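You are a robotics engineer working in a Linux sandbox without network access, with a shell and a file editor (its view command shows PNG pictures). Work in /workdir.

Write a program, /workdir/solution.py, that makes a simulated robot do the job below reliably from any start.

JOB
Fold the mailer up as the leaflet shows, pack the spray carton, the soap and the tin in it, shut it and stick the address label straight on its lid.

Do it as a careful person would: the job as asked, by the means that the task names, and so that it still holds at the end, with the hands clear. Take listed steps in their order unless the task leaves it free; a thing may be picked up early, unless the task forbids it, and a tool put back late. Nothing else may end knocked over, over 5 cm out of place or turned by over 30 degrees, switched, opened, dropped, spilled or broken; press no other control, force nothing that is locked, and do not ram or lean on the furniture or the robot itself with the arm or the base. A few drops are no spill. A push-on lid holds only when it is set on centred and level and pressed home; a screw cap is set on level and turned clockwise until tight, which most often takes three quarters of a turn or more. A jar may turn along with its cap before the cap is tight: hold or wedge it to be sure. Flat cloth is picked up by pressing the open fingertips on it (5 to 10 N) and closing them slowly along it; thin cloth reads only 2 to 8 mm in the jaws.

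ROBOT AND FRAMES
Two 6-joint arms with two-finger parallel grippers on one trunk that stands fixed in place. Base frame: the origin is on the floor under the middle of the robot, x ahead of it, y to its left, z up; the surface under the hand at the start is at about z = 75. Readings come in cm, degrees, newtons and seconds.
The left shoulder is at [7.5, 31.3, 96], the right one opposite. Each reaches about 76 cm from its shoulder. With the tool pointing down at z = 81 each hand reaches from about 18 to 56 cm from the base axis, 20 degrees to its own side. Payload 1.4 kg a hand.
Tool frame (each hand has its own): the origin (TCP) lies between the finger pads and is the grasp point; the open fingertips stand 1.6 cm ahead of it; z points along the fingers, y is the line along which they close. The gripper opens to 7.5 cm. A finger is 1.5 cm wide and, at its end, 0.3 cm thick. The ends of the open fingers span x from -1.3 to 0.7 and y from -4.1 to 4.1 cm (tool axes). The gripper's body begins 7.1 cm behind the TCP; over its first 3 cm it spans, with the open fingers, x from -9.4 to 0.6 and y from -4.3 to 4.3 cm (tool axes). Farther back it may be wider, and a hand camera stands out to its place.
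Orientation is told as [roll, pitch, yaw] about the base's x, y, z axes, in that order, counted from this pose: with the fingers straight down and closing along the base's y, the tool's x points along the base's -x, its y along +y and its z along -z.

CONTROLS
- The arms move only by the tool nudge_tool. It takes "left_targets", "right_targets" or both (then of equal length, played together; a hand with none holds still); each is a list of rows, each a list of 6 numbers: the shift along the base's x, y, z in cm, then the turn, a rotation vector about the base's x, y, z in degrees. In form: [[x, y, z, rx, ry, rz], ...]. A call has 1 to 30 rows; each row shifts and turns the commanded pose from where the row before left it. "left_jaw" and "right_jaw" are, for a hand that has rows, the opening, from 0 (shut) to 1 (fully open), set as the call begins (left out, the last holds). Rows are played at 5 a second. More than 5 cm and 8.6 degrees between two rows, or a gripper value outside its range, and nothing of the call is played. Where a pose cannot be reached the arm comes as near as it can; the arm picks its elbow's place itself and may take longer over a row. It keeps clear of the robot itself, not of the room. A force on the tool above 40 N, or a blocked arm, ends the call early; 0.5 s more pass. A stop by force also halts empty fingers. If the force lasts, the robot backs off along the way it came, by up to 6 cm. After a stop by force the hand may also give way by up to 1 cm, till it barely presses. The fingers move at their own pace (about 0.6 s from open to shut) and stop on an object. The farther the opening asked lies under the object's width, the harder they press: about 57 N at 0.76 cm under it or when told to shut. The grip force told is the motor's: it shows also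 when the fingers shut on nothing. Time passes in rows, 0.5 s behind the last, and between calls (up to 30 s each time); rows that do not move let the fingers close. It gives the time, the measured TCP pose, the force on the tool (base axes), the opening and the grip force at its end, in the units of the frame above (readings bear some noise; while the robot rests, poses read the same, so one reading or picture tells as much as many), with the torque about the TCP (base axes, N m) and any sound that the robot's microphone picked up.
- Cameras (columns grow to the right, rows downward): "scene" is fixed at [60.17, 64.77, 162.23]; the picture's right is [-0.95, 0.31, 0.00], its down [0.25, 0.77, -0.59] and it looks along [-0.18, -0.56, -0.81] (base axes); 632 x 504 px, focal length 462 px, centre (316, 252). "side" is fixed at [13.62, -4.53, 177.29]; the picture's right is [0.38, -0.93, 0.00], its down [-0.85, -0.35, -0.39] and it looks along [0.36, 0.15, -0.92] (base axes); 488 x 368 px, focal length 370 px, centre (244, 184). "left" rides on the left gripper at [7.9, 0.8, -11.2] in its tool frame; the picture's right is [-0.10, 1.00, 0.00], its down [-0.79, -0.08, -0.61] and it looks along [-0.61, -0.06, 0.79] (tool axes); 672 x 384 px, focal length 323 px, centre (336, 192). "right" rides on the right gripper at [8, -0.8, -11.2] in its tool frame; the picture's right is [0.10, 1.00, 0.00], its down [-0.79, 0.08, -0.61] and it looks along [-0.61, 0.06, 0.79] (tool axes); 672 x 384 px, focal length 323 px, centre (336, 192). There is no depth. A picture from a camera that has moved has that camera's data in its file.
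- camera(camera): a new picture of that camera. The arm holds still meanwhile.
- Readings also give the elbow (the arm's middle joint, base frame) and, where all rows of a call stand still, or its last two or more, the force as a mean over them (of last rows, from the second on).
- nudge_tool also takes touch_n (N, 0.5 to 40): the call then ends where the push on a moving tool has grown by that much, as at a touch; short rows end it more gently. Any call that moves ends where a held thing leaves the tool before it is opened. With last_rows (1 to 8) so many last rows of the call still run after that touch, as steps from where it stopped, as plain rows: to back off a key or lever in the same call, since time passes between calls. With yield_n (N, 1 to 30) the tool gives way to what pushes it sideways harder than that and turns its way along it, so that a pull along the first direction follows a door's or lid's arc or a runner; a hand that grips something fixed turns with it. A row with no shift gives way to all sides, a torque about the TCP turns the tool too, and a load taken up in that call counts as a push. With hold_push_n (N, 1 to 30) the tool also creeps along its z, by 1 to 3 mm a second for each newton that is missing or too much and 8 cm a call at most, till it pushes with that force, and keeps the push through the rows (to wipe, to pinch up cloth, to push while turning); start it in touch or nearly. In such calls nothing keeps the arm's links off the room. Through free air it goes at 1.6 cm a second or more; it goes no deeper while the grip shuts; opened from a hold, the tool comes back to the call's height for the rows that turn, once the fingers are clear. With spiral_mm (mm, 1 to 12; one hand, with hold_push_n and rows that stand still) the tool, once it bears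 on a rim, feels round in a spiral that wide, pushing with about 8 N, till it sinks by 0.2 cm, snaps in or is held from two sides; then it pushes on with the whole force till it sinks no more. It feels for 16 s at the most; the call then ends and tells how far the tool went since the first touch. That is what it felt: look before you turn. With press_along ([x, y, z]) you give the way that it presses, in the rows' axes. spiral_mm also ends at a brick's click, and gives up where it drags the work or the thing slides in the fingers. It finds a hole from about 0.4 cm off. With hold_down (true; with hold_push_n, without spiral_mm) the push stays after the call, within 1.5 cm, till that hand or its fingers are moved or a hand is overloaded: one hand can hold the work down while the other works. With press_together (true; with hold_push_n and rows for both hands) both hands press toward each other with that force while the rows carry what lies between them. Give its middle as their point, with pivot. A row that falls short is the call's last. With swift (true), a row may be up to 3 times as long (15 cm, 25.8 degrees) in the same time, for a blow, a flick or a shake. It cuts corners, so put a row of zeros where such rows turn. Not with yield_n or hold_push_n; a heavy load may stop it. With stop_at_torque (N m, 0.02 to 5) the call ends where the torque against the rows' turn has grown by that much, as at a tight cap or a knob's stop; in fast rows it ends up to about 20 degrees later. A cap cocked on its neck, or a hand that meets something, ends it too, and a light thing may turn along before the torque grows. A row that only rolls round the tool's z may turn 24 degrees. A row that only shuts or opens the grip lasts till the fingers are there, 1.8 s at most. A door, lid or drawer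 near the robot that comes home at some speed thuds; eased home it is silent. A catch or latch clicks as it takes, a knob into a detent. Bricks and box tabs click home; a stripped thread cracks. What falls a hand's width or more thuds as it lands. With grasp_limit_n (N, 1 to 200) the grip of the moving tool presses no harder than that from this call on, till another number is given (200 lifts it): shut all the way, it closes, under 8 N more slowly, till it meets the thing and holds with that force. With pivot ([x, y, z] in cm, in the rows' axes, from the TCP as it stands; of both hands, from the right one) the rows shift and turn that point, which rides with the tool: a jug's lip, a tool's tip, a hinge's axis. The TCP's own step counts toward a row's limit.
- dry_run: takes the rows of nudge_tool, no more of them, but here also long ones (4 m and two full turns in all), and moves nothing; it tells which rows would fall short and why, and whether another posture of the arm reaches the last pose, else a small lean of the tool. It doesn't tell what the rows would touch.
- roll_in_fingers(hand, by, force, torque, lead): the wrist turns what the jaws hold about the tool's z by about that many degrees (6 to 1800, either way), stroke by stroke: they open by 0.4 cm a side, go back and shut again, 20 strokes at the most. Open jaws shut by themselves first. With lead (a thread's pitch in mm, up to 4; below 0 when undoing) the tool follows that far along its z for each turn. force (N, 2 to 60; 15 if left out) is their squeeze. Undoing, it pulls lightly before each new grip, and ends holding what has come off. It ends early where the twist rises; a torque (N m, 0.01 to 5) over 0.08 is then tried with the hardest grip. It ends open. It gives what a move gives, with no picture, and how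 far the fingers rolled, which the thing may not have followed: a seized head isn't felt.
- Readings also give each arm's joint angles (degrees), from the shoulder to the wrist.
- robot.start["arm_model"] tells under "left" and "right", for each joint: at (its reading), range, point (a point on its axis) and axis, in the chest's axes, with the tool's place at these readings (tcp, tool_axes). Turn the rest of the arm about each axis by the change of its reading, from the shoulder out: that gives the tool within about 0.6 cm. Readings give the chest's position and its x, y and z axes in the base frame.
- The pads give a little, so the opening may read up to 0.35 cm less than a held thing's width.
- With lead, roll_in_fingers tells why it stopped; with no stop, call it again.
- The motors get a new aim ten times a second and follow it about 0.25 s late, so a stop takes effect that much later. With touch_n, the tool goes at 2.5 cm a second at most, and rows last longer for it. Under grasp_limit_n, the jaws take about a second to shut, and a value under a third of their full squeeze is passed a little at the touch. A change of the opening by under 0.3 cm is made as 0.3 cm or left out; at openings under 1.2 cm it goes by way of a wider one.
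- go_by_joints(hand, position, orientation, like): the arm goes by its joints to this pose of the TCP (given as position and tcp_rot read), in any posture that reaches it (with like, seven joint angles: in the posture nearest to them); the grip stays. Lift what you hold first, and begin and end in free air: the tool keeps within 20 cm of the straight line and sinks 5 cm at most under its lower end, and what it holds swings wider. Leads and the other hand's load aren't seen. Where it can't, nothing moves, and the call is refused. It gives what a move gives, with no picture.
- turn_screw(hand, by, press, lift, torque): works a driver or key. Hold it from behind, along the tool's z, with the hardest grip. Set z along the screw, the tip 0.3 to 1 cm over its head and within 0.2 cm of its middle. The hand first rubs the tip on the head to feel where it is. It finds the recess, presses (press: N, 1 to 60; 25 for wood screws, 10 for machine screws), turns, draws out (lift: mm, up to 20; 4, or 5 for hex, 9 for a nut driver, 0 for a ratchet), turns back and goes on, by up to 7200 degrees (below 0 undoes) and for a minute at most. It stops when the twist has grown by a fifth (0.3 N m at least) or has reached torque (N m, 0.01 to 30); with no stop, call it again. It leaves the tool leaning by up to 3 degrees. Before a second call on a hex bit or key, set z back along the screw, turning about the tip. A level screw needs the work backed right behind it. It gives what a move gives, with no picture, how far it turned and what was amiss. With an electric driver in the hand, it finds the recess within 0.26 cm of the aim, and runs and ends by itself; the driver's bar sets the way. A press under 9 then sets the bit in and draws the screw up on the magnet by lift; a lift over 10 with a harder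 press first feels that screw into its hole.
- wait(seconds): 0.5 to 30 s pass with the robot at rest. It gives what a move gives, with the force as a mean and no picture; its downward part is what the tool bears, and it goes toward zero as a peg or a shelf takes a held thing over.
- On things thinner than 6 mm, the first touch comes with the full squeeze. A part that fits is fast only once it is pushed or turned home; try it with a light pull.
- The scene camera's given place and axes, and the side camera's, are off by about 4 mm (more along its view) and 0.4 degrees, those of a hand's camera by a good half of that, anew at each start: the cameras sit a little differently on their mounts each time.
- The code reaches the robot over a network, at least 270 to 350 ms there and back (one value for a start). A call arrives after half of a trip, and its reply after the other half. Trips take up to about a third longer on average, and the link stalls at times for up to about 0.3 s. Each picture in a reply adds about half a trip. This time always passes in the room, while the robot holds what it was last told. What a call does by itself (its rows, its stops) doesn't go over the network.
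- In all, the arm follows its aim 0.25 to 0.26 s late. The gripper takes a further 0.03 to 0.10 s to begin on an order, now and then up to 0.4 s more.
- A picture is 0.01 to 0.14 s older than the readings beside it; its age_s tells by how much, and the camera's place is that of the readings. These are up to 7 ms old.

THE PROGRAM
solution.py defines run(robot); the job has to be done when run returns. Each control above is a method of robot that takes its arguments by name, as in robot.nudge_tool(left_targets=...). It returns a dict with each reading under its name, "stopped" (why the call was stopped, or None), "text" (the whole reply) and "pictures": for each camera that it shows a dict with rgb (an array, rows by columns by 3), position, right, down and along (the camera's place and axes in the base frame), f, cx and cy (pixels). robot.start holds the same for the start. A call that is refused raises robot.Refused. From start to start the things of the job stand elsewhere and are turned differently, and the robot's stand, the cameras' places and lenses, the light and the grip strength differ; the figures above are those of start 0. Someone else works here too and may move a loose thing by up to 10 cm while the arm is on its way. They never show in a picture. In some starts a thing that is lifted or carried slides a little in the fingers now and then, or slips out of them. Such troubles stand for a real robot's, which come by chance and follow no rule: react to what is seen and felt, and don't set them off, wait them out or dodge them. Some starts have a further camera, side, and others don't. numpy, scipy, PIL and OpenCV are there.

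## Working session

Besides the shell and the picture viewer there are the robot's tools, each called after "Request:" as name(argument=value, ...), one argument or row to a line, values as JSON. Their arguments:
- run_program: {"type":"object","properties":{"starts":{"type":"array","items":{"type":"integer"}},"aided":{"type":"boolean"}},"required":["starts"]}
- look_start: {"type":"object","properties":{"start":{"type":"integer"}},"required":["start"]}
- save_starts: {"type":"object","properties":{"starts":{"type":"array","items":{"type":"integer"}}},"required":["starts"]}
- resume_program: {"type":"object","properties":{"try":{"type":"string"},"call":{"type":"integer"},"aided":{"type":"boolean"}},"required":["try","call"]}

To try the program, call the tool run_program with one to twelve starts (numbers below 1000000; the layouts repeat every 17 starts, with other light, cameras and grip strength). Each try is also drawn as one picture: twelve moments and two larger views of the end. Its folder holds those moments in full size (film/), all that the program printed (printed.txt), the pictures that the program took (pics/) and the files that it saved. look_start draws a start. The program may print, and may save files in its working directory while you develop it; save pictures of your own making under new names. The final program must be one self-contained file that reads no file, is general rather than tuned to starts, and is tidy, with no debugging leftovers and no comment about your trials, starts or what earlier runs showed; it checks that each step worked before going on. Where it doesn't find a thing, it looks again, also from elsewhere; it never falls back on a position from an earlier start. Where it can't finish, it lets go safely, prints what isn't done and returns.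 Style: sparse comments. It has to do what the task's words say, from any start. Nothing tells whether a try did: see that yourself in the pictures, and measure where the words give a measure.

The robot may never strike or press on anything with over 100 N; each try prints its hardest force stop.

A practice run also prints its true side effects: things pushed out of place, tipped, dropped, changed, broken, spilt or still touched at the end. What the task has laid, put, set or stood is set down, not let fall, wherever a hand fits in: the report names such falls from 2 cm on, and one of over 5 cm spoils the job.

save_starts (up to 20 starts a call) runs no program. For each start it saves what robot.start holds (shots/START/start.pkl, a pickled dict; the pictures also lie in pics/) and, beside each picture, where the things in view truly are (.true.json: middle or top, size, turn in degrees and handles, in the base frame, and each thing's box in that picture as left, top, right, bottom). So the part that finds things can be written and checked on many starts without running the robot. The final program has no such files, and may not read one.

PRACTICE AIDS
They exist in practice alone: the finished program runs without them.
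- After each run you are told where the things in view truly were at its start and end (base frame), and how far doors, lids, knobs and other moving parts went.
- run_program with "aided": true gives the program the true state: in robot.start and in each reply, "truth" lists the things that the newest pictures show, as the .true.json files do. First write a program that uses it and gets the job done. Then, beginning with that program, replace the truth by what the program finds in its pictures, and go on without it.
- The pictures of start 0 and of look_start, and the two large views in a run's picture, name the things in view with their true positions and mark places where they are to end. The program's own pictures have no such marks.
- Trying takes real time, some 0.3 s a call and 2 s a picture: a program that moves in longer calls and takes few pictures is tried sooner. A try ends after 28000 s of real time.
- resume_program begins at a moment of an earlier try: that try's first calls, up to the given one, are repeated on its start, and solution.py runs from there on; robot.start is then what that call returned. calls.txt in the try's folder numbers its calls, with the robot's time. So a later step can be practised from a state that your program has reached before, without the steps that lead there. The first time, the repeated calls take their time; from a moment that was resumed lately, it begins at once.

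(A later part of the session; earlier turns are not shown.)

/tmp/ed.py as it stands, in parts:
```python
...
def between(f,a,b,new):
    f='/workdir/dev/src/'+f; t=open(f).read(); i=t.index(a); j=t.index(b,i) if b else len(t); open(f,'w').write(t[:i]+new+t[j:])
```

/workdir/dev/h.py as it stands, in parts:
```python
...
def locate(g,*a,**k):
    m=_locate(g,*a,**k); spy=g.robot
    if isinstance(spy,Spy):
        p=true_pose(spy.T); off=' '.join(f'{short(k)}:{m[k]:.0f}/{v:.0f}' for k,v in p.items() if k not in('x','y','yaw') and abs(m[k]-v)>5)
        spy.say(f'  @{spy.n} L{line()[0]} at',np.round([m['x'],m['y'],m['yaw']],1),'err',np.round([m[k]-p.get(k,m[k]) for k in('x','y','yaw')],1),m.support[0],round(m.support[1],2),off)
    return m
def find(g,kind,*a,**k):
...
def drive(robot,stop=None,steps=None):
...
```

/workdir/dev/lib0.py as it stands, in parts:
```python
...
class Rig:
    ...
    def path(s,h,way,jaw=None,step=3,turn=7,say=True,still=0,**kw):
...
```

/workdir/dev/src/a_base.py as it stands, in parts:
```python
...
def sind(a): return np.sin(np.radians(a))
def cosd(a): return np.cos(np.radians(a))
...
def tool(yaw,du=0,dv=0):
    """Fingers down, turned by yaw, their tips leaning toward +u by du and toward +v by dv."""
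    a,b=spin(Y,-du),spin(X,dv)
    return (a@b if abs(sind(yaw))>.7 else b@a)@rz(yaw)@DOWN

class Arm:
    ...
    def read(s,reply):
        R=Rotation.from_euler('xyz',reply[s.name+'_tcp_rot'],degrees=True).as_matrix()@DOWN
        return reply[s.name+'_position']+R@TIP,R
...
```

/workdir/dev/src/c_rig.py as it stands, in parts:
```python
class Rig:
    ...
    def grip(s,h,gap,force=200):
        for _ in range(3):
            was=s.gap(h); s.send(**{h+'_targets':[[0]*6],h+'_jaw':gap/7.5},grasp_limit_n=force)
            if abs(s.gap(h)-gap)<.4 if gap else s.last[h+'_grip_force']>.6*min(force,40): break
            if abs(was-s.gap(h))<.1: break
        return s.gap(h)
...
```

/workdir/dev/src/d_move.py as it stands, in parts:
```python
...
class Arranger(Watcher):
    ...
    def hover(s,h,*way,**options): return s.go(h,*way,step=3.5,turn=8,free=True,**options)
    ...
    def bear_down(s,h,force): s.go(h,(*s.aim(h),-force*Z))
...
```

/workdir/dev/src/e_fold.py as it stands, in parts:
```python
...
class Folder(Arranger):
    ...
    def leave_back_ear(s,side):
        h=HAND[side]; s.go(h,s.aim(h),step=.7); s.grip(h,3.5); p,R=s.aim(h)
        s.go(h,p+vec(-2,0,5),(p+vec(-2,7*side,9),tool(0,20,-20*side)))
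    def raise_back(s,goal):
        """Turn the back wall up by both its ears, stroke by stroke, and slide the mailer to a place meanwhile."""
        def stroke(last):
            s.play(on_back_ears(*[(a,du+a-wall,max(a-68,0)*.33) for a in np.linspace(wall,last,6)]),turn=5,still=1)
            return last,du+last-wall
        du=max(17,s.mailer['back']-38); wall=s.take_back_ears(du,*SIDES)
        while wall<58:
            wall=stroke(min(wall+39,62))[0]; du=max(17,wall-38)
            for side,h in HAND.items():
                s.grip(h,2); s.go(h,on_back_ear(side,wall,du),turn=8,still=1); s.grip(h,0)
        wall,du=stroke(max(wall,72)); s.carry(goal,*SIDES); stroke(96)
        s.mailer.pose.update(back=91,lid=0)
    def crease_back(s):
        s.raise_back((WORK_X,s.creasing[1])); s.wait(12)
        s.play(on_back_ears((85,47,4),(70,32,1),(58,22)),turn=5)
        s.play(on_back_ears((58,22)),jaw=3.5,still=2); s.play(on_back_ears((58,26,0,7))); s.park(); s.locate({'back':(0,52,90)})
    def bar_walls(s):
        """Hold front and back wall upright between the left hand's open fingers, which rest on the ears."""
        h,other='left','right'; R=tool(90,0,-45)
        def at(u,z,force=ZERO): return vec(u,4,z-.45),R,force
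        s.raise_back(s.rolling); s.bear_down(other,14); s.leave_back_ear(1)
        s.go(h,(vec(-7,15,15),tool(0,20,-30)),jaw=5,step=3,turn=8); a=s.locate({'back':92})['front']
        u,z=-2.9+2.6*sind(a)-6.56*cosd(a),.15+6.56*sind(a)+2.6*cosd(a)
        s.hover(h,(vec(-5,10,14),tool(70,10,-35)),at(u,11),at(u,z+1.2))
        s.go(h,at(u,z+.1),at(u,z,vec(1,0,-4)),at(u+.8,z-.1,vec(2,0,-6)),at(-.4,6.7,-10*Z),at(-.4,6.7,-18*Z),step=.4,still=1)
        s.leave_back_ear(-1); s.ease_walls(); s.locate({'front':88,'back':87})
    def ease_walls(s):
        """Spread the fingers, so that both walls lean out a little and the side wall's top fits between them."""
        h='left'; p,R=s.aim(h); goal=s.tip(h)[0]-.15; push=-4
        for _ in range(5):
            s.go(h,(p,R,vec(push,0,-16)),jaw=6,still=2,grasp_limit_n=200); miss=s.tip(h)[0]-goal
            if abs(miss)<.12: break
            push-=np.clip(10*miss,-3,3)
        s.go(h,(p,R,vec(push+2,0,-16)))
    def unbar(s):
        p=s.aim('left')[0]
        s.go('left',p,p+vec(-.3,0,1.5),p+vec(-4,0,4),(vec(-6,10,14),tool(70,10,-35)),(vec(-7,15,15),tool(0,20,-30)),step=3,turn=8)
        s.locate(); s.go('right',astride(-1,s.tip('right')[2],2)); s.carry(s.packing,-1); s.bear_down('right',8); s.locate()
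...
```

```bash
cd /workdir; cat /tmp/ed.py; cat solution.py; cat dev/src/b_see.py
```

```text
def sub(f,a,b):
    f='/workdir/dev/src/'+f; t=open(f).read(); assert t.count(a)==1,(f,a,t.count(a)); open(f,'w').write(t.replace(a,b))
def between(f,a,b,new):
    f='/workdir/dev/src/'+f; t=open(f).read(); i=t.index(a); j=t.index(b,i) if b else len(t); open(f,'w').write(t[:i]+new+t[j:])
import sys; sys.path.insert(0,'/workdir/dev'); import h
def run(robot): h.drive(robot)
WOOD,TEAL=(165,138,105),(50,110,115)
def mirrored(half): return half+[(u,-v) for u,v in half[::-1]]
def cut_pattern():
    """Each panel of the flat mailer: its parent, a point and the axis of its crease, its outline."""
    cut={'base':(None,(0,0),Z,mirrored([(-5.64,9.83),(5.64,9.83)])),
         'front':('base',(-5.64,0),Y,mirrored([(-11.45,0.01),(-11.7,.7),(-12.5,1.1),(-12.5,9.48),(-5.64,9.48)])),
         'back':('base',(5.64,0),-Y,mirrored([(5.64,9.48),(12.53,9.48)])),
         'lid':('back',(12.53,0),-Y,mirrored([(12.53,8.7),(23.5,8.7)])),
         'tuck':('lid',(23.5,0),-Y,mirrored([(23.5,8.3),(28,8.2),(29.2,7.6),(29.65,6.4)]))}
    ear=[(5.9,9.48),(5.9,14.3),(6.3,14.6),(10.8,14.6),(12.15,12.1),(12.3,9.48)]
    wing=[(12.8,8.7),(13.05,10.2),(14.05,11.85),(15.55,13.35),(17.3,14.6),(20.6,14.6),(22.7,8.7)]
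    for side in SIDES:
        for name,parent,outline in (('front ear','front',[(-u,v) for u,v in ear]),('back ear','back',ear),('wing','lid',wing),
                ('outer','base',[(-5.78,9.83),(-5.78,16.73),(5.78,16.73),(5.78,9.83)]),
                ('top',('outer',side),[(-5.4,16.73),(-5.4,17.41),(5.4,17.41),(5.4,16.73)]),
                ('inner',('top',side),[(-5.4,17.41),(-5.1,24),(5.1,24),(5.4,17.41)])):
            cut[name,side]=(parent,(0,side*outline[0][1]),side*X,[(u,side*v) for u,v in outline])
    return cut
CUT=cut_pattern()

def flat(outline): return np.c_[np.array(outline,float),np.zeros(len(outline))]
def rectangle(length,width): return flat(mirrored([(-length/2,width/2),(length/2,width/2)]))
def circle(radius): return flat([(radius*cosd(a),radius*sind(a)) for a in range(0,360,20)])
def rim_points(corners,spacing):
    """Points along a polygon's sides, and the sides' directions."""
    points,tangents=[],[]
    for a,b in zip(corners,np.roll(corners,-1,0)):
        n=int(norm(b-a)/spacing+.5)
        points+=[a+(b-a)*(k+.5)/n for k in range(n)]; tangents+=[unit(b-a)]*n
    return np.array(points),np.array(tangents)
def twist(axis,point): return np.radians(np.r_[axis,np.cross(point,axis)])
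def slide(axis): return np.r_[ZERO,axis]

class Body:
    """A thing made of flat faces, with the figures (place, turn, crease angles) that pose it."""
    skin=0
    def __init__(s,**pose): s.pose=dict(dict(x=0.,y=0.,z=0.,yaw=0.,pitch=0.,roll=0.),**pose)
    def __getitem__(s,key): return s.pose.get(key,0.)
    def posed(s,changes):
        other=copy.copy(s); other.pose={**s.pose,**changes}
        return other
    def origin(s): return vec(s['x'],s['y'],TABLE+s['z'])
    def axes(s): return rz(s['yaw'])@spin(Y,s['pitch'])@spin(X,s['roll'])
    def freedoms(s):
        c,R=s.origin(),s.axes()
        return dict(x=slide(X),y=slide(Y),z=slide(Z),yaw=twist(Z,c),pitch=twist(rz(s['yaw'])@Y,c),roll=twist(R@X,c))
    def faces(s):
        c,R,freedoms=s.origin(),s.axes(),s.freedoms()
        return [(corners,R,c,freedoms) for corners in s.shape]

class Mailer(Body):
    skin=.15
    def panels(s):
        placed={}
        for name,(parent,at,axis,outline) in CUT.items():
            if parent is None: R,t,freedoms=s.axes(),s.origin()+.15*Z,s.freedoms()
            else:
                _,R,t,freedoms=placed[parent]; p,Q=vec(*at,0),spin(axis,s[name])
                freedoms={**freedoms,name:twist(R@axis,t+R@p)}; R,t=R@Q,t+R@(p-Q@p)
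            placed[name]=(flat(outline),R,t,freedoms)
        return placed
    def faces(s): return list(s.panels().values())
    def surface(s,spacing):
        points=[]
        for corners,R,t,_ in s.faces():
            low,high=corners.min(0),corners.max(0)
            us,vs=[np.linspace(low[i],high[i],2*int((high[i]-low[i])/spacing+1)+1)[1::2] for i in (0,1)]
            points+=[t+R@vec(u,v,0) for u in us for v in vs if cv2.pointPolygonTest(corners[:,:2].astype('f4'),(u,v),False)>0]
        return np.array(points)
    @staticmethod
    def contrast(view): return view.teal
    @staticmethod
    def is_edge(inside,outside): return (tealness(inside)>.24)&(tealness(outside)<.2)

def prism(outline,height):
    top=outline+height*Z
    return [top]+[np.array([a,b,b-height*Z,a-height*Z]) for a,b in zip(top,np.roll(top,-1,0))]

class Carton(Body):
    name,side,size='spray carton',1,(10.5,3.4,1.8); shape=prism(rectangle(*size[:2]),size[2])
    looks=[(rectangle(10.5,3.4),(205,203,197))]; turns=range(0,180,12)
    @staticmethod
    def contrast(view): return -100*np.abs(warmth(view.rgb))
    @staticmethod
    def is_edge(inside,outside): return (np.abs(warmth(inside))<np.abs(warmth(outside))-.08)&(inside.mean(-1)>50)

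class Soap(Body):
    name,side,size='soap',-1,(7,4.6,1.7); shape=prism(rectangle(*size[:2]),size[2])
    looks=[(rectangle(7,4.6),(195,145,165)),(rectangle(4.4,2.6),(200,185,175))]; turns=range(0,180,15)
    @staticmethod
    def contrast(view): return 200*pinkness(view.rgb)
    @staticmethod
    def is_edge(inside,outside): return (pinkness(inside)>.04)&(pinkness(inside)>pinkness(outside)+.04)

class Tin(Body):
    name,side,size='tin',1,(4.6,4.6,1.6); shape=[circle(1.85)+1.6*Z]
    looks=[(circle(2.3),(150,120,55)),(circle(1.85),(65,80,65))]; turns=[0]
    @staticmethod
    def contrast(view): return view.rgb[...,2]-view.rgb[...,0]
    @staticmethod
    def is_edge(inside,outside): return warmth(outside)>warmth(inside)+.15

class Label(Body):
    """Its x runs from the end that overhangs the feeder to the end that sticks on it."""
    name,side,size='address label',-1,(8,6,7.55); shape=[rectangle(8,6)+7.55*Z]
    looks=[(rectangle(12,11.8)+4.3*X,(65,70,82)),(rectangle(8,6),(205,205,208))]; turns=range(-72,73,9)
    @staticmethod
    def contrast(view): return view.rgb[...,2].copy()
    @staticmethod
    def is_edge(inside,outside): return (inside[...,2]>1.1*outside[...,2])&(np.abs(warmth(inside))<.25)
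GOODS=(Carton,Tin,Soap)

def pinkness(rgb): return (rgb[...,::2].mean(-1)-rgb[...,1])/(rgb.mean(-1)+10)
def tealness(rgb): return (rgb[...,1:].min(-1)-rgb[...,0])/(rgb[...,1:].max(-1)+10)
def warmth(rgb): return (rgb[...,0]-rgb[...,2])/(rgb.mean(-1)+10)
def sample(image,at):
    return cv2.remap(image,at[...,0].astype('f4'),at[...,1].astype('f4'),cv2.INTER_LINEAR,borderMode=cv2.BORDER_REPLICATE)

class View:
    """A picture and the pose of its camera, corrected by the calibration and by its own small error."""
    def __init__(s,name,picture,rig):
        s.name,s.arm,s.bias=name,rig.arms.get(name),rig.bias[name]
        s.focal,s.centre=picture['f'],vec(picture['cx'],picture['cy'])-.5
        s.given=vec(*picture['position']),Rotation.from_matrix(np.array([picture[k] for k in ('right','down','along')]).T).as_matrix()
        s.slack=np.repeat([.1,.15],3)*(1+norm(s.arm.force)/10) if s.arm else np.repeat([.05,.03],3)
        s.error=np.zeros(6); s.size=picture['rgb'].shape[:2]
        s.stance={h:(arm,arm.joints(rig.last),rig.gap(h)) for h,arm in rig.arms.items()}
        if s.arm:
            p,R=s.arm.read(rig.last); s.given=R.T@(s.given[0]-p),R.T@s.given[1]
        s.rgb=cv2.GaussianBlur(picture['rgb'].astype('f4'),(0,0),.7)
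        s.teal=s.rgb@np.float32([-1,.5,.5]); s.place(); s.mask_robot()
    def place(s):
        mount=s.bias[-6:]+s.error
        if s.arm:
            p,R,points,axes=s.arm.fk(s.stance[s.name][1]); offset,turned=s.given
            s.freedoms=[twist(axis,point) for axis,point in zip(axes,points)]
            s.freedoms+=[slide(X),slide(Y),slide(Z),twist(X,s.arm.middle),twist(Y,s.arm.middle)]
        else:
            (p,R),offset,turned=s.given,ZERO,np.eye(3); s.freedoms=[]
        s.freedoms+=[slide(axis) for axis in R.T]+[twist(axis,p+R@offset) for axis in R.T]
        s.position,s.R=p+R@(offset+mount[:3]),R@rotmat(mount[3:])@turned
    def project(s,points):
        d=(points-s.position)@s.R
        return s.centre+s.focal*d[...,:2]/np.maximum(d[...,2:],.5),d[...,2]
    def polygon(s,corners,pairs=None):
        """Pixels of a polygon's corners, cut off where it passes behind the camera."""
        depth=s.project(corners)[1]-1.5; kept=[]
        for i,j in pairs or zip(range(len(corners)),np.roll(range(len(corners)),-1)):
            if depth[i]>0: kept.append(corners[i])
            if depth[i]*depth[j]<0: kept.append(corners[i]+(corners[j]-corners[i])*depth[i]/(depth[i]-depth[j]))
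        return np.int32(np.round(8*s.project(np.array(kept))[0])) if kept else None
    def mask_robot(s):
        s.robot=np.zeros(s.size,'u1'); cube=np.array([(x,y,z) for x in SIDES for y in SIDES for z in SIDES])
        for h,(arm,q,gap) in s.stance.items():
            p,R,points,_=arm.fk(q)
            parts=[p+part@R.T for part in hand_parts(gap)]
            if h==s.name: parts=parts[:7]
            else: parts+=[np.vstack([points[i]+3.4*cube,points[i+1]+3.4*cube]) for i in range(5)]
            for part in parts:
                n=len(part); outline=s.polygon(part,[(i,j) for i in range(n) for j in range(n)] if s.project(part)[1].min()<1.5 else None)
                if outline is not None: cv2.fillConvexPoly(s.robot,cv2.convexHull(outline),1,shift=3)
        s.robot=cv2.dilate(s.robot,np.ones((13,13) if s.arm else (7,7),'u1'))
        s.robot[:3]=s.robot[-3:]=s.robot[:,:3]=s.robot[:,-3:]=1
        teal=tealness(s.rgb); plain=(warmth(s.rgb)>.2)|(s.rgb.mean(-1)>120)
        s.evidence=np.float32(teal>.3)-np.float32(plain&(teal<.12)&(s.robot==0))
        s.evidence[:3]=s.evidence[-3:]=s.evidence[:,:3]=s.evidence[:,-3:]=0
    def lookup(s,image,points):
        pixels,depth=s.project(points)
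        column,line=[np.clip(np.round(pixels[...,i]),0,s.size[1-i]-1).astype(int)*(depth>1.5) for i in (0,1)]
        return image[line,column]
    def facing(s,body):
        return [(corners,R,t+body.skin*R[:,2]*np.sign((s.position-t)@R[:,2]),freedoms) for corners,R,t,freedoms in body.faces()]
    def silhouette(s,body):
        mask=np.zeros(s.size,'u1')
        for corners,R,t,_ in s.facing(body):
            outline=s.polygon(t+corners@R.T)
            if outline is not None: cv2.fillPoly(mask,[outline],1,shift=3)
        return mask
    def agreement(s,mailer):
        """The area, in square cm, of the mailer's outline that is teal, less the area that plainly is not."""
        return float(s.evidence[s.silhouette(mailer)>0].sum())*(max(norm(mailer.origin()-s.position),25)/s.focal)**2
    def edges(s,body,reach,keys):
        """How far the body's outline lies from the edges in the picture, and how that changes with each figure."""
        mask=s.silhouette(body); points,tangents,motions=[],[],[]
        for corners,R,t,freedoms in s.facing(body):
            p,d=rim_points(corners,.4); points.append(t+p@R.T); tangents.append(d@R.T)
            motions+=[[freedoms.get(k,np.zeros(6)) for k in keys]]*len(p)
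        points,tangents=np.vstack(points),np.vstack(tangents)
        at,depth=s.project(points); along=s.project(points+.05*tangents)[0]-at
        length=np.linalg.norm(along,axis=1)+1e-9; normal=along[:,::-1]*[1,-1]/length[:,None]
        scale=s.focal/np.maximum(depth,1); margin=np.maximum(2.2,.45*scale)[:,None]
        across=sample(mask.astype('f4'),np.stack([at-margin*normal,at+margin*normal],1))@[1,-1]
        keep=(np.abs(across)>.8)&(s.lookup(s.robot,points)==0)&(depth>4)&(length>.015*scale)
        if keep.sum()<4: return None
        at,scale,normal,points=at[keep],scale[keep],normal[keep]*np.sign(across[keep,None]),points[keep]
        steps=np.linspace(-1,1,41); span=np.maximum(reach*scale,2.5); width=np.maximum(span/16,1.2)[:,None]
        def probe(image,distance): return sample(image,at[:,None]+distance[...,None]*normal[:,None])
        distance=span[:,None]*steps; contrast=body.contrast(s)
        drop=probe(contrast,distance-width)-probe(contrast,distance+width)
        valid=body.is_edge(probe(s.rgb,distance-width-1.5),probe(s.rgb,distance+width+1.5))&(probe(s.robot,distance+width+1.5)==0)
        score=drop*valid*(1-.4*np.abs(steps)); rows=np.arange(len(at)); best=score.argmax(1)
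        found=(score[rows,best]>6)&(best>0)&(best<40)
        weight=np.maximum(drop-.7*drop[rows,best,None],0)*(np.abs(distance-distance[rows,best,None])<=2*width)
        miss=(weight*distance).sum(1)/(weight.sum(1)+1e-9)/scale
        gradient=np.c_[normal,-((at-s.centre)*normal).sum(1)/s.focal]@s.R.T
        wrench=np.c_[np.cross(points,gradient),gradient]
        moves=np.einsum('ij,ikj->ik',wrench,np.array(motions).reshape(len(keep),len(keys),6)[keep])
        return found,miss,np.hypot(.15,1.2/scale),moves,-wrench@np.array(s.freedoms).T

def fit(body,views,spread,reaches=(1.5,1,.6,.4,.3),calibrate=False):
    """Match a body's outline to the pictures. spread says how far each free figure may be off.

    Gives the posed body; its doubt holds what is left of each spread, its support the matched points and their share.
    """
    keys=list(spread); n=len(keys); body=body.posed({}); start=vec(*[body[k] for k in keys])
    blocks=[(v.error,v.slack) for v in views]; shared={}
    if calibrate:
        for v in views:
            if v.name not in shared:
                shared[v.name]=len(blocks); blocks.append((v.bias,[.7,.7,.7,3,2,3]+[1.5,1,.6,.2,.25]+[.2]*3+[.2]*3 if v.arm else [.45]*3+[.35]*3))
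    sigma=np.concatenate([list(spread.values())]+[b[1] for b in blocks]); ends=n+np.cumsum([0]+[len(b[0]) for b in blocks])
    for reach in reaches:
        terms=[]; tried=0
        for i,v in enumerate(views):
            seen=v.edges(body,reach,keys)
            if seen is None: continue
            found,miss,noise,moves,camera=seen; J=np.zeros((len(miss),len(sigma))); tried+=len(miss)
            J[:,:n]=moves; J[:,ends[i]:ends[i+1]]=camera[:,-6:]
            if calibrate: J[:,ends[shared[v.name]]:ends[shared[v.name]+1]]=camera
            terms.append(np.c_[miss,noise,J][found])
        terms=np.vstack(terms or [np.zeros((0,2+len(sigma)))]); miss,noise,J=terms[:,0],terms[:,1],terms[:,2:]
        off=np.concatenate([vec(*[body[k] for k in keys])-start]+[b[0] for b in blocks]); change=np.zeros(len(sigma))
        for tolerance in (1,.5,.3,.2,.2):
            left=miss-J@change; weight=1/(noise**2*(1+(left/np.maximum(tolerance*reach,.5*noise))**2)**2)
            information=J.T@(J*weight[:,None])+np.diag(sigma**-2.)
            change=np.linalg.solve(information,J.T@(weight*miss)-off/sigma**2)
        body.pose.update({k:body[k]+d for k,d in zip(keys,change)})
        for (values,_),first in zip(blocks,ends): values+=change[first:first+len(values)]
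        for v in views: v.place()
    body.doubt=dict(zip(keys,np.sqrt(np.diag(np.linalg.inv(information)))))
    matched=int((np.abs(left)<noise).sum()); body.support=matched,matched/max(tried,1)
    return body

def search(mailer,views,radius,turn,step=1.5):
    """The place and turn, near the given ones, at which most of the mailer falls on teal."""
    shifts=np.arange(-radius,radius+.01,step); shifts=np.array([(x,y,0) for x in shifts for y in shifts]); best=(-1e9,)
    points=mailer.surface(2.2)-mailer.origin()
    for angle in np.arange(-turn,turn+.01,3*step):
        cloud=np.float32(mailer.origin()+points@rz(angle).T+shifts[:,None])
        score=sum(v.lookup(v.evidence,cloud).sum(1) for v in views); k=score.argmax()
        best=max(best,(score[k],*shifts[k,:2],angle))
    return mailer.posed(dict(x=mailer['x']+best[1],y=mailer['y']+best[2],yaw=mailer['yaw']+best[3]))

class Plan:
    """The pictures laid together as seen from straight above, at one height."""
    CORNER,CELL=vec(8,-64),.5
    GRID=CORNER[:,None,None]+CELL*np.mgrid[:160,:264]
    def __init__(s,views,height):
        x,y=s.GRID; points=np.dstack([x,y,0*x+TABLE+height])
        total,weights=np.zeros((*x.shape,3),'f4')+1e-9*np.float32(WOOD),np.zeros(x.shape,'f4')+1e-9
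        for v in views:
            pixels,depth=v.project(points); ray=np.linalg.norm(points-v.position,axis=-1)
            weight=(v.lookup(v.robot,points)==0)*((v.position[2]-TABLE-height)/ray)**4/np.maximum(ray,25)**1.5
            total+=weight[...,None]*sample(v.rgb,pixels); weights+=weight
        s.rgb=total/weights[...,None]; s.seen=weights>1e-6
    @classmethod
    def cell(cls,points): return np.int32(np.clip(np.round((points[...,:2]-cls.CORNER)/cls.CELL),0,[159,263]))
    @classmethod
    def raster(cls,blocks,margin=0):
        mask=np.zeros(cls.GRID.shape[1:],'u1')
        for R,c,half in blocks: cv2.fillPoly(mask,[cls.cell(c+rectangle(*2*(half[:2]+margin))@R.T)[:,::-1].copy()],1)
        return mask
    @classmethod
    def leeway(cls,thing,mask):
        """How far a thing would stay from the marked cells, for each place that it could be slid to."""
        outline=cls.raster(blocks_of(thing.posed(dict(x=18,y=-54))))[:41,:41]
        inside,outside=[cv2.distanceTransform(m,cv2.DIST_L2,5) for m in (mask,1-mask)]
        return cv2.erode(outside-inside,outline)*cls.CELL
    def spot(s,kind,near=None,radius=13,ground=WOOD):
        """The place that looks most like a kind of thing, and how much so."""
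        def traits(rgb): return np.float32(np.dstack([np.log(rgb.mean(-1)+15),warmth(rgb),3*pinkness(rgb)]))
        image=traits(s.rgb); best=(-1,0,0,0); n=int((np.abs(kind.looks[0][0]).max()+1.5)/s.CELL)
        x,y=s.GRID
        allowed=s.seen&(np.hypot(x-near[0],y-near[1])<radius if near is not None else (x>15)&(x<74))
        for yaw in kind.turns:
            model=np.zeros((8*n+4,8*n+4,3),'f4')+np.float32(ground); window=np.zeros(model.shape[:2],'u1')
            for outline,colour in kind.looks:
                corners=np.int32(8*(4*(outline@rz(yaw).T)[:,1::-1]/s.CELL+4*n+1.5))
                cv2.fillPoly(model,[corners],colour,shift=3); cv2.fillPoly(window,[corners],1,shift=3)
            model=traits(cv2.GaussianBlur(cv2.resize(model,(2*n+1,2*n+1),interpolation=cv2.INTER_AREA),(0,0),.6))
            window=cv2.dilate(window[2::4,2::4],np.ones((7,7),'u1')).astype('f4'); window/=window.sum()
            model-=(model*window[...,None]).sum((0,1))
            shared=sum(cv2.filter2D(image[...,c],-1,model[...,c]*window) for c in range(3))
            spread=cv2.filter2D((image**2).sum(-1),-1,window)-(cv2.filter2D(image,-1,window)**2).sum(-1)
            score=allowed*2*shared/(spread+((model**2).sum(-1)*window).sum()); k=np.unravel_index(score.argmax(),score.shape)
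            best=max(best,(score[k],x[k],y[k],yaw))
        return kind(x=best[1],y=best[2],yaw=best[3]),best[0]
```

```bash
cd /workdir; cat > /tmp/e.py <<'EOF'
import sys; sys.path.insert(0,'/tmp'); from ed import *
between('e_fold.py','    def bar_walls(s):','    def unbar(s):','''    def bar_walls(s):
        """Hold front and back wall upright between the left hand's open fingers, which rest on the ears."""
        h,other='left','right'; R=tool(90,0,-45)
        def at(u,z,force=ZERO): return vec(u,4,z-.45),R,force
        s.raise_back(s.rolling); s.bear_down(other,14); s.leave_back_ear(1)
        s.go(h,(vec(-7,15,15),tool(0,20,-30)),jaw=7.5,step=3,turn=8); a=s.locate({'back':92})['front']
        u,z=-1.9+3.1*sind(a)-6.66*cosd(a),.15+6.56*sind(a)+3.1*cosd(a)
        s.hover(h,(vec(-5,10,14),tool(70,10,-35)),at(u,11),at(u,z+1.2))
        s.go(h,at(u,z+.1),at(u,z-.2,vec(1,0,-7)),step=.4,still=1)
        for gap,t in ((6.5,.4),(5.5,.8),(4.5,1)): s.go(h,at(u*(1-t),z+(6.7-z)*t,vec(1,0,-10-5*t)),jaw=gap,step=.4,still=1)
        s.go(h,at(0,6.7,-18*Z)); s.leave_back_ear(-1); s.ease_walls()
    def ease_walls(s):
        """Spread the fingers, so that both walls lean out a little and the side wall's top fits between them."""
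        h='left'; p,R=s.aim(h); s.locate({'front':91,'back':91})
        for gap,push in ((4.5,-3),(5.4,-3),(5.4,-5),(5.4,-1),(5.8,-3),(5.3,-3)):
            s.go(h,(p,R,vec(push,0,-16)),jaw=gap,still=2,grasp_limit_n=200); s.locate({'front':87,'back':87})
''')
t=open('/workdir/dev/h.py').read()
t=t.replace("if k not in('x','y','yaw') and abs(m[k]-v)>5)\n","if k not in('x','y','yaw') and abs(m[k]-v)>5)\n        if p.get('front',0)>76 and not g.firm: off+=f\" | F {m['front']:.1f}/{p['front']} B {m['back']:.1f}/{p['back']}\"\n")
open('/workdir/dev/h.py','w').write(t)
EOF
python3 /tmp/e.py; cat > solution.py <<'EOF'
import sys; sys.path.insert(0,'/workdir/dev'); import h
def run(robot): h.drive(robot,stop='roll_wall')
EOF
```

```text
(no output)
```

Request:
resume_program(
  try="100_start68",
  call=219,
  aided=true,
)

```text
start 68: the program ran to its end; ended at 479 s after 71 calls; force stops 0; side effects: order box left front ear is still touched; order box left back ear is still touched; picture: runs/101_start68/film.png
truly, at the start (base frame, cm): mailer middle [40.9, 7.9, 75.1], turned -83.0 degrees; spray carton middle [49.9, 41.5, 75.9], turned 58.0 degrees; mailer inside top [41.3, 7.9, 75.3], turned -83.0 degrees; soap middle [39.6, -22.9, 75.8], turned -104.0 degrees; tin middle [52.5, 30.7, 75.8], turned 67.0 degrees; address label middle [61.0, -28.2, 82.5], turned -57.0 degrees; mailer right front ear middle [33.5, -5.2, 75.1], turned to -0.0 degrees (shut 90.0, open 0.0); mailer left front ear middle [30.5, 18.7, 75.1], turned to -0.0 degrees (shut 90.0, open 0.0); mailer left outer wall middle [39.2, 21.1, 75.1], turned to -0.0 degrees (shut 90.0, open 0.0); mailer left wall top middle [38.7, 24.8, 75.1], turned to 0.0 degrees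 (shut 90.0, open 0.0); mailer left inner wall middle [38.2, 28.5, 75.1], turned to 0.0 degrees (shut 90.0, open 0.0); mailer right wall top middle [43.0, -9.1, 75.1], turned to 0.0 degrees (shut 90.0, open 0.0); mailer right outer wall middle [42.5, -5.3, 75.1], turned to -0.0 degrees (shut 90.0, open 0.0); mailer right inner wall middle [43.5, -12.8, 75.1], turned to 0.0 degrees (shut 90.0, open 0.0); mailer front wall middle [31.9, 6.7, 75.1], turned to 0.0 degrees (shut 90.0, open 0.0); mailer left back ear middle [48.2, 20.9, 75.1], turned to 0.0 degrees (shut 90.0, open 0.0)
truly, at the end (base frame, cm): mailer middle [40.5, 2.8, 75.1], turned -87.0 degrees; spray carton middle [49.9, 41.5, 75.9], turned 58.0 degrees; mailer inside top [40.9, 2.8, 75.3], turned -87.0 degrees; soap middle [37.1, -32.7, 75.8], turned -117.0 degrees; tin middle [52.5, 30.7, 75.8], turned 67.0 degrees; address label middle [61.0, -28.2, 82.5], turned -57.0 degrees; mailer left front ear middle [36.3, 11.5, 78.8], turned to 104.0 degrees (shut 90.0, open 0.0); mailer left back ear middle [44.2, 12.3, 79.1], turned to 94.5 degrees (shut 90.0, open 0.0); mailer front wall middle [34.3, 2.5, 78.5], turned to 81.2 degrees (shut 90.0, open 0.0); mailer back wall middle [47.1, 3.2, 78.5], turned to 72.6 degrees (shut 90.0, open 0.0); mailer right lid wing middle [50.4, -8.0, 86.9], turned to 0.0 degrees (shut 90.0, open 0.0); mailer left outer wall middle [39.8, 16.1, 75.2], turned to 0.6 degrees (shut 90.0, open 0.0); mailer lid middle [49.9, 3.3, 87.0], turned to -0.6 degrees (shut 90.0, open 0.0); mailer left lid wing middle [49.3, 14.5, 86.9], turned to 0.0 degrees (shut 90.0, open 0.0); mailer right inner wall middle [41.5, -17.6, 76.7], turned to 22.6 degrees (shut 90.0, open 0.0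); mailer right back ear middle [45.2, -6.3, 79.1], turned to 92.5 degrees (shut 90.0, open 0.0)
truly, parts that move: mailer right front ear turns from 90 (shut) to 0 (open) degrees: -0 at the start, -1.8 to 172 on the way, 103.5 at the end; mailer left front ear turns from 90 (shut) to 0 (open) degrees: -0 at the start, -0.8 to 172 on the way, 104 at the end; mailer left outer wall turns from 90 (shut) to 0 (open) degrees: -0 at the start, -0.1 to 2.2 on the way, 0.6 at the end; mailer left wall top turns from 90 (shut) to 0 (open) degrees: 0 at the start, 0 to 14.4 on the way, 1.5 at the end; mailer left inner wall turns from 90 (shut) to 0 (open) degrees: 0 at the start, 0 to 49.1 on the way, 20.6 at the end; mailer right wall top turns from 90 (shut) to 0 (open) degrees: 0 at the start, 0 to 15.4 on the way, 3.2 at the end; mailer right outer wall turns from 90 (shut) to 0 (open) degrees: -0 at the start, -0.1 to 3.1 on the way, 0.5 at the end; mailer right inner wall turns from 90 (shut) to 0 (open) degrees: 0 at the start, 0 to 51.5 on the way, 22.6 at the end
```

Request:
resume_program(
  try="100_start74",
  call=237,
  aided=true,
)

```text
start 74: the program ran to its end; ended at 519 s after 71 calls; force stops 0; side effects: order box left front ear is still touched; order box left back ear is still touched; picture: runs/102_start74/film.png
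truly, at the start (base frame, cm): mailer middle [27.7, 7.2, 75.1], turned -88.0 degrees; spray carton middle [53.5, 29.5, 75.9], turned 62.0 degrees; mailer inside top [28.1, 7.2, 75.3], turned -88.0 degrees; soap middle [31.9, -28.6, 75.8], turned 1.0 degrees; tin middle [49.7, 40.5, 75.8], turned 171.0 degrees; address label middle [43.6, -26.1, 82.5], turned -72.0 degrees; mailer right outer wall middle [28.1, -6.1, 75.1], turned to -0.0 degrees (shut 90.0, open 0.0); mailer right wall top middle [28.2, -9.9, 75.1], turned to 0.0 degrees (shut 90.0, open 0.0); mailer right inner wall middle [28.3, -13.6, 75.1], turned to 0.0 degrees (shut 90.0, open 0.0); mailer right front ear middle [19.1, -5.1, 75.1], turned to -0.0 degrees (shut 90.0, open 0.0); mailer right back ear middle [37.0, -4.6, 75.1], turned to 0.0 degrees (shut 90.0, open 0.0); mailer front wall middle [18.7, 6.9, 75.1], turned to -0.0 degrees (shut 90.0, open 0.0); mailer back wall middle [36.9, 7.4, 75.1], turned to -0.0 degrees (shut 90.0, open 0.0); mailer left outer wall middle [27.4, 20.5, 75.1], turned to -0.0 degrees (shut 90.0, open 0.0); mailer right lid wing middle [46.1, -3.6, 75.1], turned to 0.0 degrees (shut 90.0, open 0.0); mailer left wall top middle [27.3, 24.3, 75.1], turned to 0.0 degrees (shut 90.0, open 0.0)
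truly, at the end (base frame, cm): mailer middle [39.6, 18.0, 75.1], turned -88.0 degrees; spray carton middle [56.0, 34.7, 75.9], turned 51.0 degrees; mailer inside top [40.0, 18.0, 75.3], turned -88.0 degrees; soap middle [36.2, -41.5, 75.8], turned -23.0 degrees; tin middle [52.4, 45.9, 75.8], turned 176.0 degrees; address label middle [43.6, -26.1, 82.5], turned -72.0 degrees; mailer left front ear middle [34.6, 26.7, 79.2], turned to 104.4 degrees (shut 90.0, open 0.0); mailer left back ear middle [43.4, 27.6, 79.0], turned to 91.3 degrees (shut 90.0, open 0.0); mailer front wall middle [32.6, 17.8, 78.3], turned to 67.0 degrees (shut 90.0, open 0.0); mailer back wall middle [46.2, 18.3, 78.5], turned to 73.9 degrees (shut 90.0, open 0.0); mailer right lid wing middle [49.2, 7.1, 87.0], turned to 0.1 degrees (shut 90.0, open 0.0); mailer left outer wall middle [39.1, 31.3, 75.2], turned to 0.4 degrees (shut 90.0, open 0.0); mailer lid middle [48.7, 18.4, 87.0], turned to -0.6 degrees (shut 90.0, open 0.0); mailer left lid wing middle [48.4, 29.6, 87.0], turned to -1.3 degrees (shut 90.0, open 0.0); mailer right inner wall middle [40.4, -2.6, 76.3], turned to 13.7 degrees (shut 90.0, open 0.0); mailer right back ear middle [44.1, 8.7, 79.0], turned to 90.6 degrees (shut 90.0, open 0.0)
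truly, parts that move: mailer right outer wall turns from 90 (shut) to 0 (open) degrees: -0 at the start, -0.1 to 2.6 on the way, 0.6 at the end; mailer right wall top turns from 90 (shut) to 0 (open) degrees: 0 at the start, 0 to 15.9 on the way, 3.4 at the end; mailer right inner wall turns from 90 (shut) to 0 (open) degrees: 0 at the start, 0 to 36.1 on the way, 13.7 at the end; mailer right front ear turns from 90 (shut) to 0 (open) degrees: -0 at the start, -3.2 to 172 on the way, 103.5 at the end; mailer right back ear turns from 90 (shut) to 0 (open) degrees: 0 at the start, -0.1 to 172 on the way, 90.6 at the end; mailer front wall turns from 90 (shut) to 0 (open) degrees: -0 at the start, -0 to 136.2 on the way, 67 at the end; mailer back wall turns from 90 (shut) to 0 (open) degrees: -0 at the start, -0 to 92.4 on the way, 73.9 at the end; mailer left outer wall turns from 90 (shut) to 0 (open) degrees: -0 at the start, -0 to 2 on the way, 0.4 at the end
```

```bash
cd /workdir; python3 dev/o.py 101 238:400 v | cut -c1-200;  python3 dev/o.py 102 256:400 v | cut -c1-200
```

```text
### 101_start68
#238 L112 l [2 9.4 4.2] e [-0.9 -0.2 -0.5] F [-2 0 15] g 0.2 | @=(40.7, 2.6, 1, 2) back=92 lbear=88
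#238 L112 r [2 -9.4 4.2] e [-0.5 0 -0.4] F [-1 -1 16] g 0.2 |
#239 L15 r [2 -9.4 4.2] e [-0.6 0 -0.5] F [-1 -2 22] g 0.2 | rout=1
#240 L107 l [2 9.4 4.2] e [-0.9 -0.2 -0.3] F [-2 3 4] g 0.2 |
#241 grip l 3.52 0.2 @=(40.5, 2.8, 2, 2) rbear=92
#242 L108 l [-0 16.4 13.2] e [-0.2 0 -0.1] F [-5 0 0] g 3.52 | @=(40.4, 2.8, 3, 2) front=70
#243 L130 l [-7 15 15] e [0.2 -0.1 0.4] F [3 -1 2] g 7.52 |
 @247 L130 at [40.1 3 3.3] err [-0.2 0.2 0.3] 716 0.94 rfear:96/106
#248 L10 l [-1.4 4 8.1] e [-0.2 -0.3 0.1] F [0 1 0] g 7.52 | @=(40.2, 2.9, 4, 2) lid=-1 rbear=93 rfear=107
#249 L133 l [-1.4 4 6.7] e [-0.2 -0 -0.2] F [1 0 10] g 7.52 | lfear=104
#250 L134 l [-0.9 4 6.7] e [-1.2 0 -0.3] F [-6 -2 15] g 6.48 | @=(40.3, 2.9, 4, 2) lfear=103
#251 L134 l [-0.3 4 6.4] e [-2.1 0.1 -0.2] F [-6 -3 19] g 5.56 | @=(40.3, 2.8, 3, 2) lfear=102
#252 L134 l [0 4 6.2] e [-2.8 0.1 -0.1] F [-8 -1 22] g 4.52 | @=(40.4, 2.8, 3, 2)
#253 L135 l [0 4 6.2] e [-2.8 0.1 -0.2] F [-4 -2 24] g 4.52 |
#254 L107 r [2.8 -9.6 4.2] e [-0.3 0.5 -0.3] F [-1 1 3] g 0.2 | @=(40.5, 2.8, 3, 2) front=72 rfear=108
#255 grip r 3.52 0.0 @=(40.5, 2.8, 3, 0) back=75 front=86 lfear=100 lout=1 rbear=92 rfear=104 rout=0
#256 L108 r [0.8 -16.6 13.2] e [0.1 0.2 0.1] F [-6 0 -2] g 3.52 | front=87 lid=-2
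 @260 L138 at [40.3 3.1 3.3] err [-0.2 0.3 0.3] 376 0.47 rfear:96/104 back:86/75 | F 87.6/86.8 B 86.0/74.7
#261 L140 l [-0 4 6.2] e [-0.9 0.1 -0.1] F [-1 0 19] g 4.4 | back=74 lbear=89 lfear=101
 @265 L140 at [40.3 3.1 3.2] err [-0.2 0.3 0.2] 624 0.92 rfear:96/104 | F 88.1/87.3 B 73.4/74.0
#266 L140 l [0 4 6.2] e [-1.1 0 0.1] F [-3 0 20] g 5.36 | back=72 front=81 lbear=90 lfear=102 lid=-1
 @270 L140 at [40.3 3.1 3.2] err [-0.2 0.3 0.2] 644 0.9 rfear:96/104 | F 82.1/81.5 B 70.8/71.8
#271 L140 l [0 4 6.2] e [-1.4 -0.1 0.1] F [2 1 20] g 5.36 | back=73 lbear=91 lfear=104
 @275 L140 at [40.3 3.1 3.2] err [-0.2 0.3 0.2] 632 0.9 rfear:96/104 | F 81.6/81.0 B 71.7/72.7
#276 L140 l [0 4 6.2] e [-1.1 -0.1 0.1] F [-3 1 20] g 5.36 | back=72 front=82 lbear=92 lfear=105
 @280 L140 at [40.3 3.1 3.1] err [-0.2 0.3 0.1] 643 0.91 rfear:96/104 | F 82.4/81.6 B 71.5/72.3
#281 L140 l [0 4 6.2] e [-1.4 -0.2 0.1] F [-2 1 21] g 5.72 | front=79 lbear=93
 @285 L140 at [40.7 3.4 1.9] err [0.2 0.6 -1.1] 274 0.35 rfear:96/104 front:87/79 | F 87.0/79.2 B 73.1/71.9
#286 L140 l [0 4 6.2] e [-2 -0.5 0] F [-5 -3 21] g 5.28 | back=73 front=81 lbear=94 lfear=104
 @290 L140 at [40.3 3.1 3.1] err [-0.2 0.3 0.1] 662 0.93 rfear:96/104 | F 82.0/81.2 B 72.0/72.6
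== end call 290 t 477 real 130 | back=73 front=81 lbear=94 rbear=92 @40.5,2.8,3
### 102_start74
#256 L112 l [2 9.4 4.2] e [-0.7 0.1 -0.3] F [-5 1 16] g 0.22 | @=(40.3, 17.9, 0, 2)
#256 L112 r [2 -9.4 4.2] e [-0.7 0.5 -0.4] F [2 3 14] g 0.22 |
#257 L15 r [2 -9.4 4.2] e [-0.8 0.5 -0.6] F [3 4 17] g 0.22 |
#258 L107 l [2 9.4 4.2] e [-0.5 0.1 -0.2] F [-4 0 4] g 0.22 | rout=1
#259 grip l 3.5 0.1 @=(40.0, 18.0, 2, 2) rbear=91 rfear=105
#260 L108 l [-0 16.4 13.2] e [0.1 -0 0] F [-4 -2 0] g 3.5 | @=(39.9, 18.1, 2, 2) back=92
#261 L130 l [-7 15 15] e [0.2 0.1 0.6] F [3 1 1] g 7.5 | @=(39.8, 18.1, 3, 2) rfear=106
 @265 L130 at [40.1 18.4 2.6] err [0.3 0.3 -0.4] 707 0.85 rfear:99/106 lfear:86/103
#266 L10 l [-1.3 4 8.1] e [-0.1 -0.2 0.1] F [1 2 1] g 7.5 | lid=-4 lwin=-2 rbear=92
#267 L133 l [-1.3 4 6.7] e [-0.1 -0.1 0.4] F [-2 0 11] g 7.48 | lfear=105 rbear=91 rfear=105
#268 L134 l [-0.8 4 6.7] e [-0.7 0 0.3] F [-7 0 16] g 6.44 | lfear=104 lid=-1
#269 L134 l [-0.3 4 6.4] e [-0.8 0.1 0.4] F [-7 0 18] g 5.43 | @=(39.8, 18.1, 3, 1) back=91 lbear=89 lfear=103
#270 L134 l [-0 4 6.2] e [-0.9 0.1 0.4] F [-7 0 19] g 4.48 | @=(39.7, 18.1, 3, 1) lbear=90
#271 L135 l [-0 4 6.2] e [-0.9 0.1 0.4] F [-3 2 22] g 4.48 | @=(39.7, 18.1, 3, 0)
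#272 L107 r [2.9 -9.9 4.2] e [-0.5 0.6 -0.2] F [3 -1 2] g 0.22 | @=(39.7, 18.0, 3, 0) lfear=104
#273 grip r 3.53 0.0 back=90 front=71 lid=0 rfear=104
#274 L108 r [0.9 -16.9 13.2] e [0.1 0.2 0.4] F [-7 -3 -1] g 3.53 | lwin=-1
 @278 L138 at [39.9 18.4 2.6] err [0.2 0.4 -0.4] 400 0.67 front:92/71 lfear:86/104
#279 L140 l [0 4 6.2] e [-0.4 -0.1 0.4] F [5 -2 15] g 4.48 | @=(39.7, 18.0, 2, 0) back=77 front=72 lid=-2
 @283 L140 at [39.9 18.4 2.4] err [0.2 0.4 0.4] 673 0.9 lfear:86/104
#284 L140 l [-0 4 6.2] e [-0.6 -0.1 0.5] F [5 0 17] g 5.35 | back=74 front=68 lid=-1
 @288 L140 at [39.9 18.4 2.5] err [0.2 0.4 0.5] 725 0.9 lfear:86/104
#289 L140 l [-0 4 6.2] e [-0.7 -0 0.5] F [4 0 17] g 5.35 | back=75 front=67 lbear=91
 @293 L140 at [39.8 18.4 2.4] err [0.1 0.4 0.4] 728 0.92 lfear:86/105
#294 L140 l [-0 4 6.2] e [-0.6 -0.1 0.4] F [1 0 17] g 5.35 | lfear=105
 @298 L140 at [39.8 18.4 2.4] err [0.2 0.4 0.4] 724 0.91 lfear:86/105
#299 L140 l [0 4 6.2] e [-0.7 -0.2 0.5] F [0 -3 16] g 5.71 | @=(39.6, 18.0, 2, 0) back=74 front=65
 @303 L140 at [39.8 18.4 2.3] err [0.2 0.4 0.3] 595 0.76 front:86/65 lfear:86/105
#304 L140 l [-0 4 6.2] e [-0.7 -0 0.4] F [-1 -2 18] g 5.29 | front=67 lfear=104
 @308 L140 at [39.8 18.4 2.2] err [0.2 0.4 0.2] 721 0.91 lfear:85/104
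== end call 308 t 516 real 162 | back=74 front=67 rbear=91 @39.6,18.0,2
```

```bash
cd /workdir; cat > /tmp/e.py <<'EOF'
import sys; sys.path.insert(0,'/tmp'); from ed import *
between('e_fold.py','    def bar_walls(s):','    def unbar(s):','''    def bar_walls(s):
        """Hold front and back wall upright between the left hand's open fingers, which rest on the ears."""
        h,other='left','right'; R=tool(90,0,-45)
        def at(u,z,force=ZERO): return vec(u,4,z-.45),R,force
        s.raise_back(s.rolling,92); s.go(other,s.aim(other)); s.grip(other,2)
        s.go(other,(s.aim(other)[0]+vec(1,0,.9),tool(0,48)),still=1); s.grip(other,0); s.bear_down(other,14); s.leave_back_ear(1)
        s.go(h,(vec(-7,15,15),tool(0,20,-30)),jaw=7.5,step=3,turn=8); a=s.locate({'back':90})['front']
        u,z=-1.4+2.6*sind(a)-6.56*cosd(a),.15+6.56*sind(a)+2.6*cosd(a)
        s.hover(h,(vec(-5,10,14),tool(70,10,-35)),at(u,11),at(u,z+1.2))
        s.go(h,at(u,z+.1),at(u,z-.2,vec(1,0,-7)),step=.4,still=1)
        for gap,t in ((6.7,.35),(5.9,.7),(5,1)): s.go(h,at(u*(1-t),z+(6.7-z)*t,vec(1,0,-10-5*t)),jaw=gap,step=.4,still=1)
        s.go(h,at(0,6.7,-18*Z)); s.leave_back_ear(-1); s.ease_walls()
    def ease_walls(s):
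        """Spread the fingers, so that both walls lean out a little and the side wall's top fits between them."""
        h='left'; p,R=s.aim(h); E={'front':(60,87,93),'back':(42,87,93)}; s.locate(E)
        for gap,push in ((4.5,-1),(5.4,-3),(5.4,-6),(5.4,0),(5.4,3),(5.4,-3)):
            s.go(h,(p,R,vec(push,0,-18)),jaw=gap,still=2,grasp_limit_n=200); s.locate(E)
''')
sub('e_fold.py','def raise_back(s,goal):','def raise_back(s,goal,end):')
sub('e_fold.py','stroke(96)','stroke(end)')
sub('e_fold.py','s.raise_back((WORK_X,s.creasing[1]))','s.raise_back((WORK_X,s.creasing[1]),96)')
EOF
python3 /tmp/e.py
```

```text
(no output)
```

Request:
resume_program(
  try="100_start68",
  call=219,
  aided=true,
)

```text
start 68: the program ran to its end; ended at 485 s after 75 calls; force stops 0; side effects: order box left front ear is still touched; order box left back ear is still touched; picture: runs/103_start68/film.png
truly, at the start (base frame, cm): mailer middle [40.9, 7.9, 75.1], turned -83.0 degrees; spray carton middle [49.9, 41.5, 75.9], turned 58.0 degrees; mailer inside top [41.3, 7.9, 75.3], turned -83.0 degrees; soap middle [39.6, -22.9, 75.8], turned -104.0 degrees; tin middle [52.5, 30.7, 75.8], turned 67.0 degrees; address label middle [61.0, -28.2, 82.5], turned -57.0 degrees; mailer right front ear middle [33.5, -5.2, 75.1], turned to -0.0 degrees (shut 90.0, open 0.0); mailer left front ear middle [30.5, 18.7, 75.1], turned to -0.0 degrees (shut 90.0, open 0.0); mailer left outer wall middle [39.2, 21.1, 75.1], turned to -0.0 degrees (shut 90.0, open 0.0); mailer left wall top middle [38.7, 24.8, 75.1], turned to 0.0 degrees (shut 90.0, open 0.0); mailer left inner wall middle [38.2, 28.5, 75.1], turned to 0.0 degrees (shut 90.0, open 0.0);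 mailer right wall top middle [43.0, -9.1, 75.1], turned to 0.0 degrees (shut 90.0, open 0.0); mailer right outer wall middle [42.5, -5.3, 75.1], turned to -0.0 degrees (shut 90.0, open 0.0); mailer right inner wall middle [43.5, -12.8, 75.1], turned to 0.0 degrees (shut 90.0, open 0.0); mailer front wall middle [31.9, 6.7, 75.1], turned to 0.0 degrees (shut 90.0, open 0.0); mailer left back ear middle [48.2, 20.9, 75.1], turned to 0.0 degrees (shut 90.0, open 0.0)
truly, at the end (base frame, cm): mailer middle [40.7, 2.7, 75.2], turned -89.0 degrees; spray carton middle [49.9, 41.5, 75.9], turned 58.0 degrees; mailer inside top [41.1, 2.7, 75.3], turned -89.0 degrees; soap middle [37.1, -32.7, 75.8], turned -117.0 degrees; tin middle [52.5, 30.7, 75.8], turned 67.0 degrees; address label middle [61.0, -28.2, 82.5], turned -57.0 degrees; mailer left back ear middle [44.1, 12.4, 78.7], turned to 85.3 degrees (shut 90.0, open 0.0); mailer left front ear middle [37.6, 11.9, 78.4], turned to 95.4 degrees (shut 90.0, open 0.0); mailer right lid wing middle [47.6, -8.5, 87.5], turned to 0.0 degrees (shut 90.0, open 0.0); mailer back wall middle [46.7, 2.7, 78.6], turned to 85.0 degrees (shut 90.0, open 0.0); mailer left lid wing middle [47.3, 14.0, 87.5], turned to 0.0 degrees (shut 90.0, open 0.0); mailer front wall middle [35.2, 2.6, 78.6], turned to 92.3 degrees (shut 90.0, open 0.0); mailer lid middle [47.5, 2.8, 87.5], turned to 0.1 degrees (shut 90.0, open 0.0); mailer left outer wall middle [40.6, 16.0, 75.2], turned to 0.5 degrees (shut 90.0, open 0.0); mailer left wall top middle [40.6, 19.8, 75.2], turned to 1.5 degrees (shut 90.0, open 0.0); mailer right back ear middle [44.3, -6.8, 78.7], turned to 90.4 degrees (shut 90.0, open 0.0)
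truly, parts that move: mailer right front ear turns from 90 (shut) to 0 (open) degrees: -0 at the start, -0 to 103.5 on the way, 103.2 at the end; mailer left front ear turns from 90 (shut) to 0 (open) degrees: -0 at the start, -0 to 106.1 on the way, 95.4 at the end; mailer left outer wall turns from 90 (shut) to 0 (open) degrees: -0 at the start, -0 to 0.5 on the way, 0.5 at the end; mailer left wall top turns from 90 (shut) to 0 (open) degrees: 0 at the start, 0 to 1.5 on the way, 1.5 at the end; mailer left inner wall turns from 90 (shut) to 0 (open) degrees: 0 at the start, 0 to 20.6 on the way, 20.6 at the end; mailer right wall top turns from 90 (shut) to 0 (open) degrees: 0 at the start, 0 to 3.3 on the way, 3.2 at the end; mailer right outer wall turns from 90 (shut) to 0 (open) degrees: -0 at the start, -0 to 0.2 on the way, 0.2 at the end; mailer right inner wall turns from 90 (shut) to 0 (open) degrees: 0 at the start, 0 to 22.7 on the way, 22.6 at the end
```

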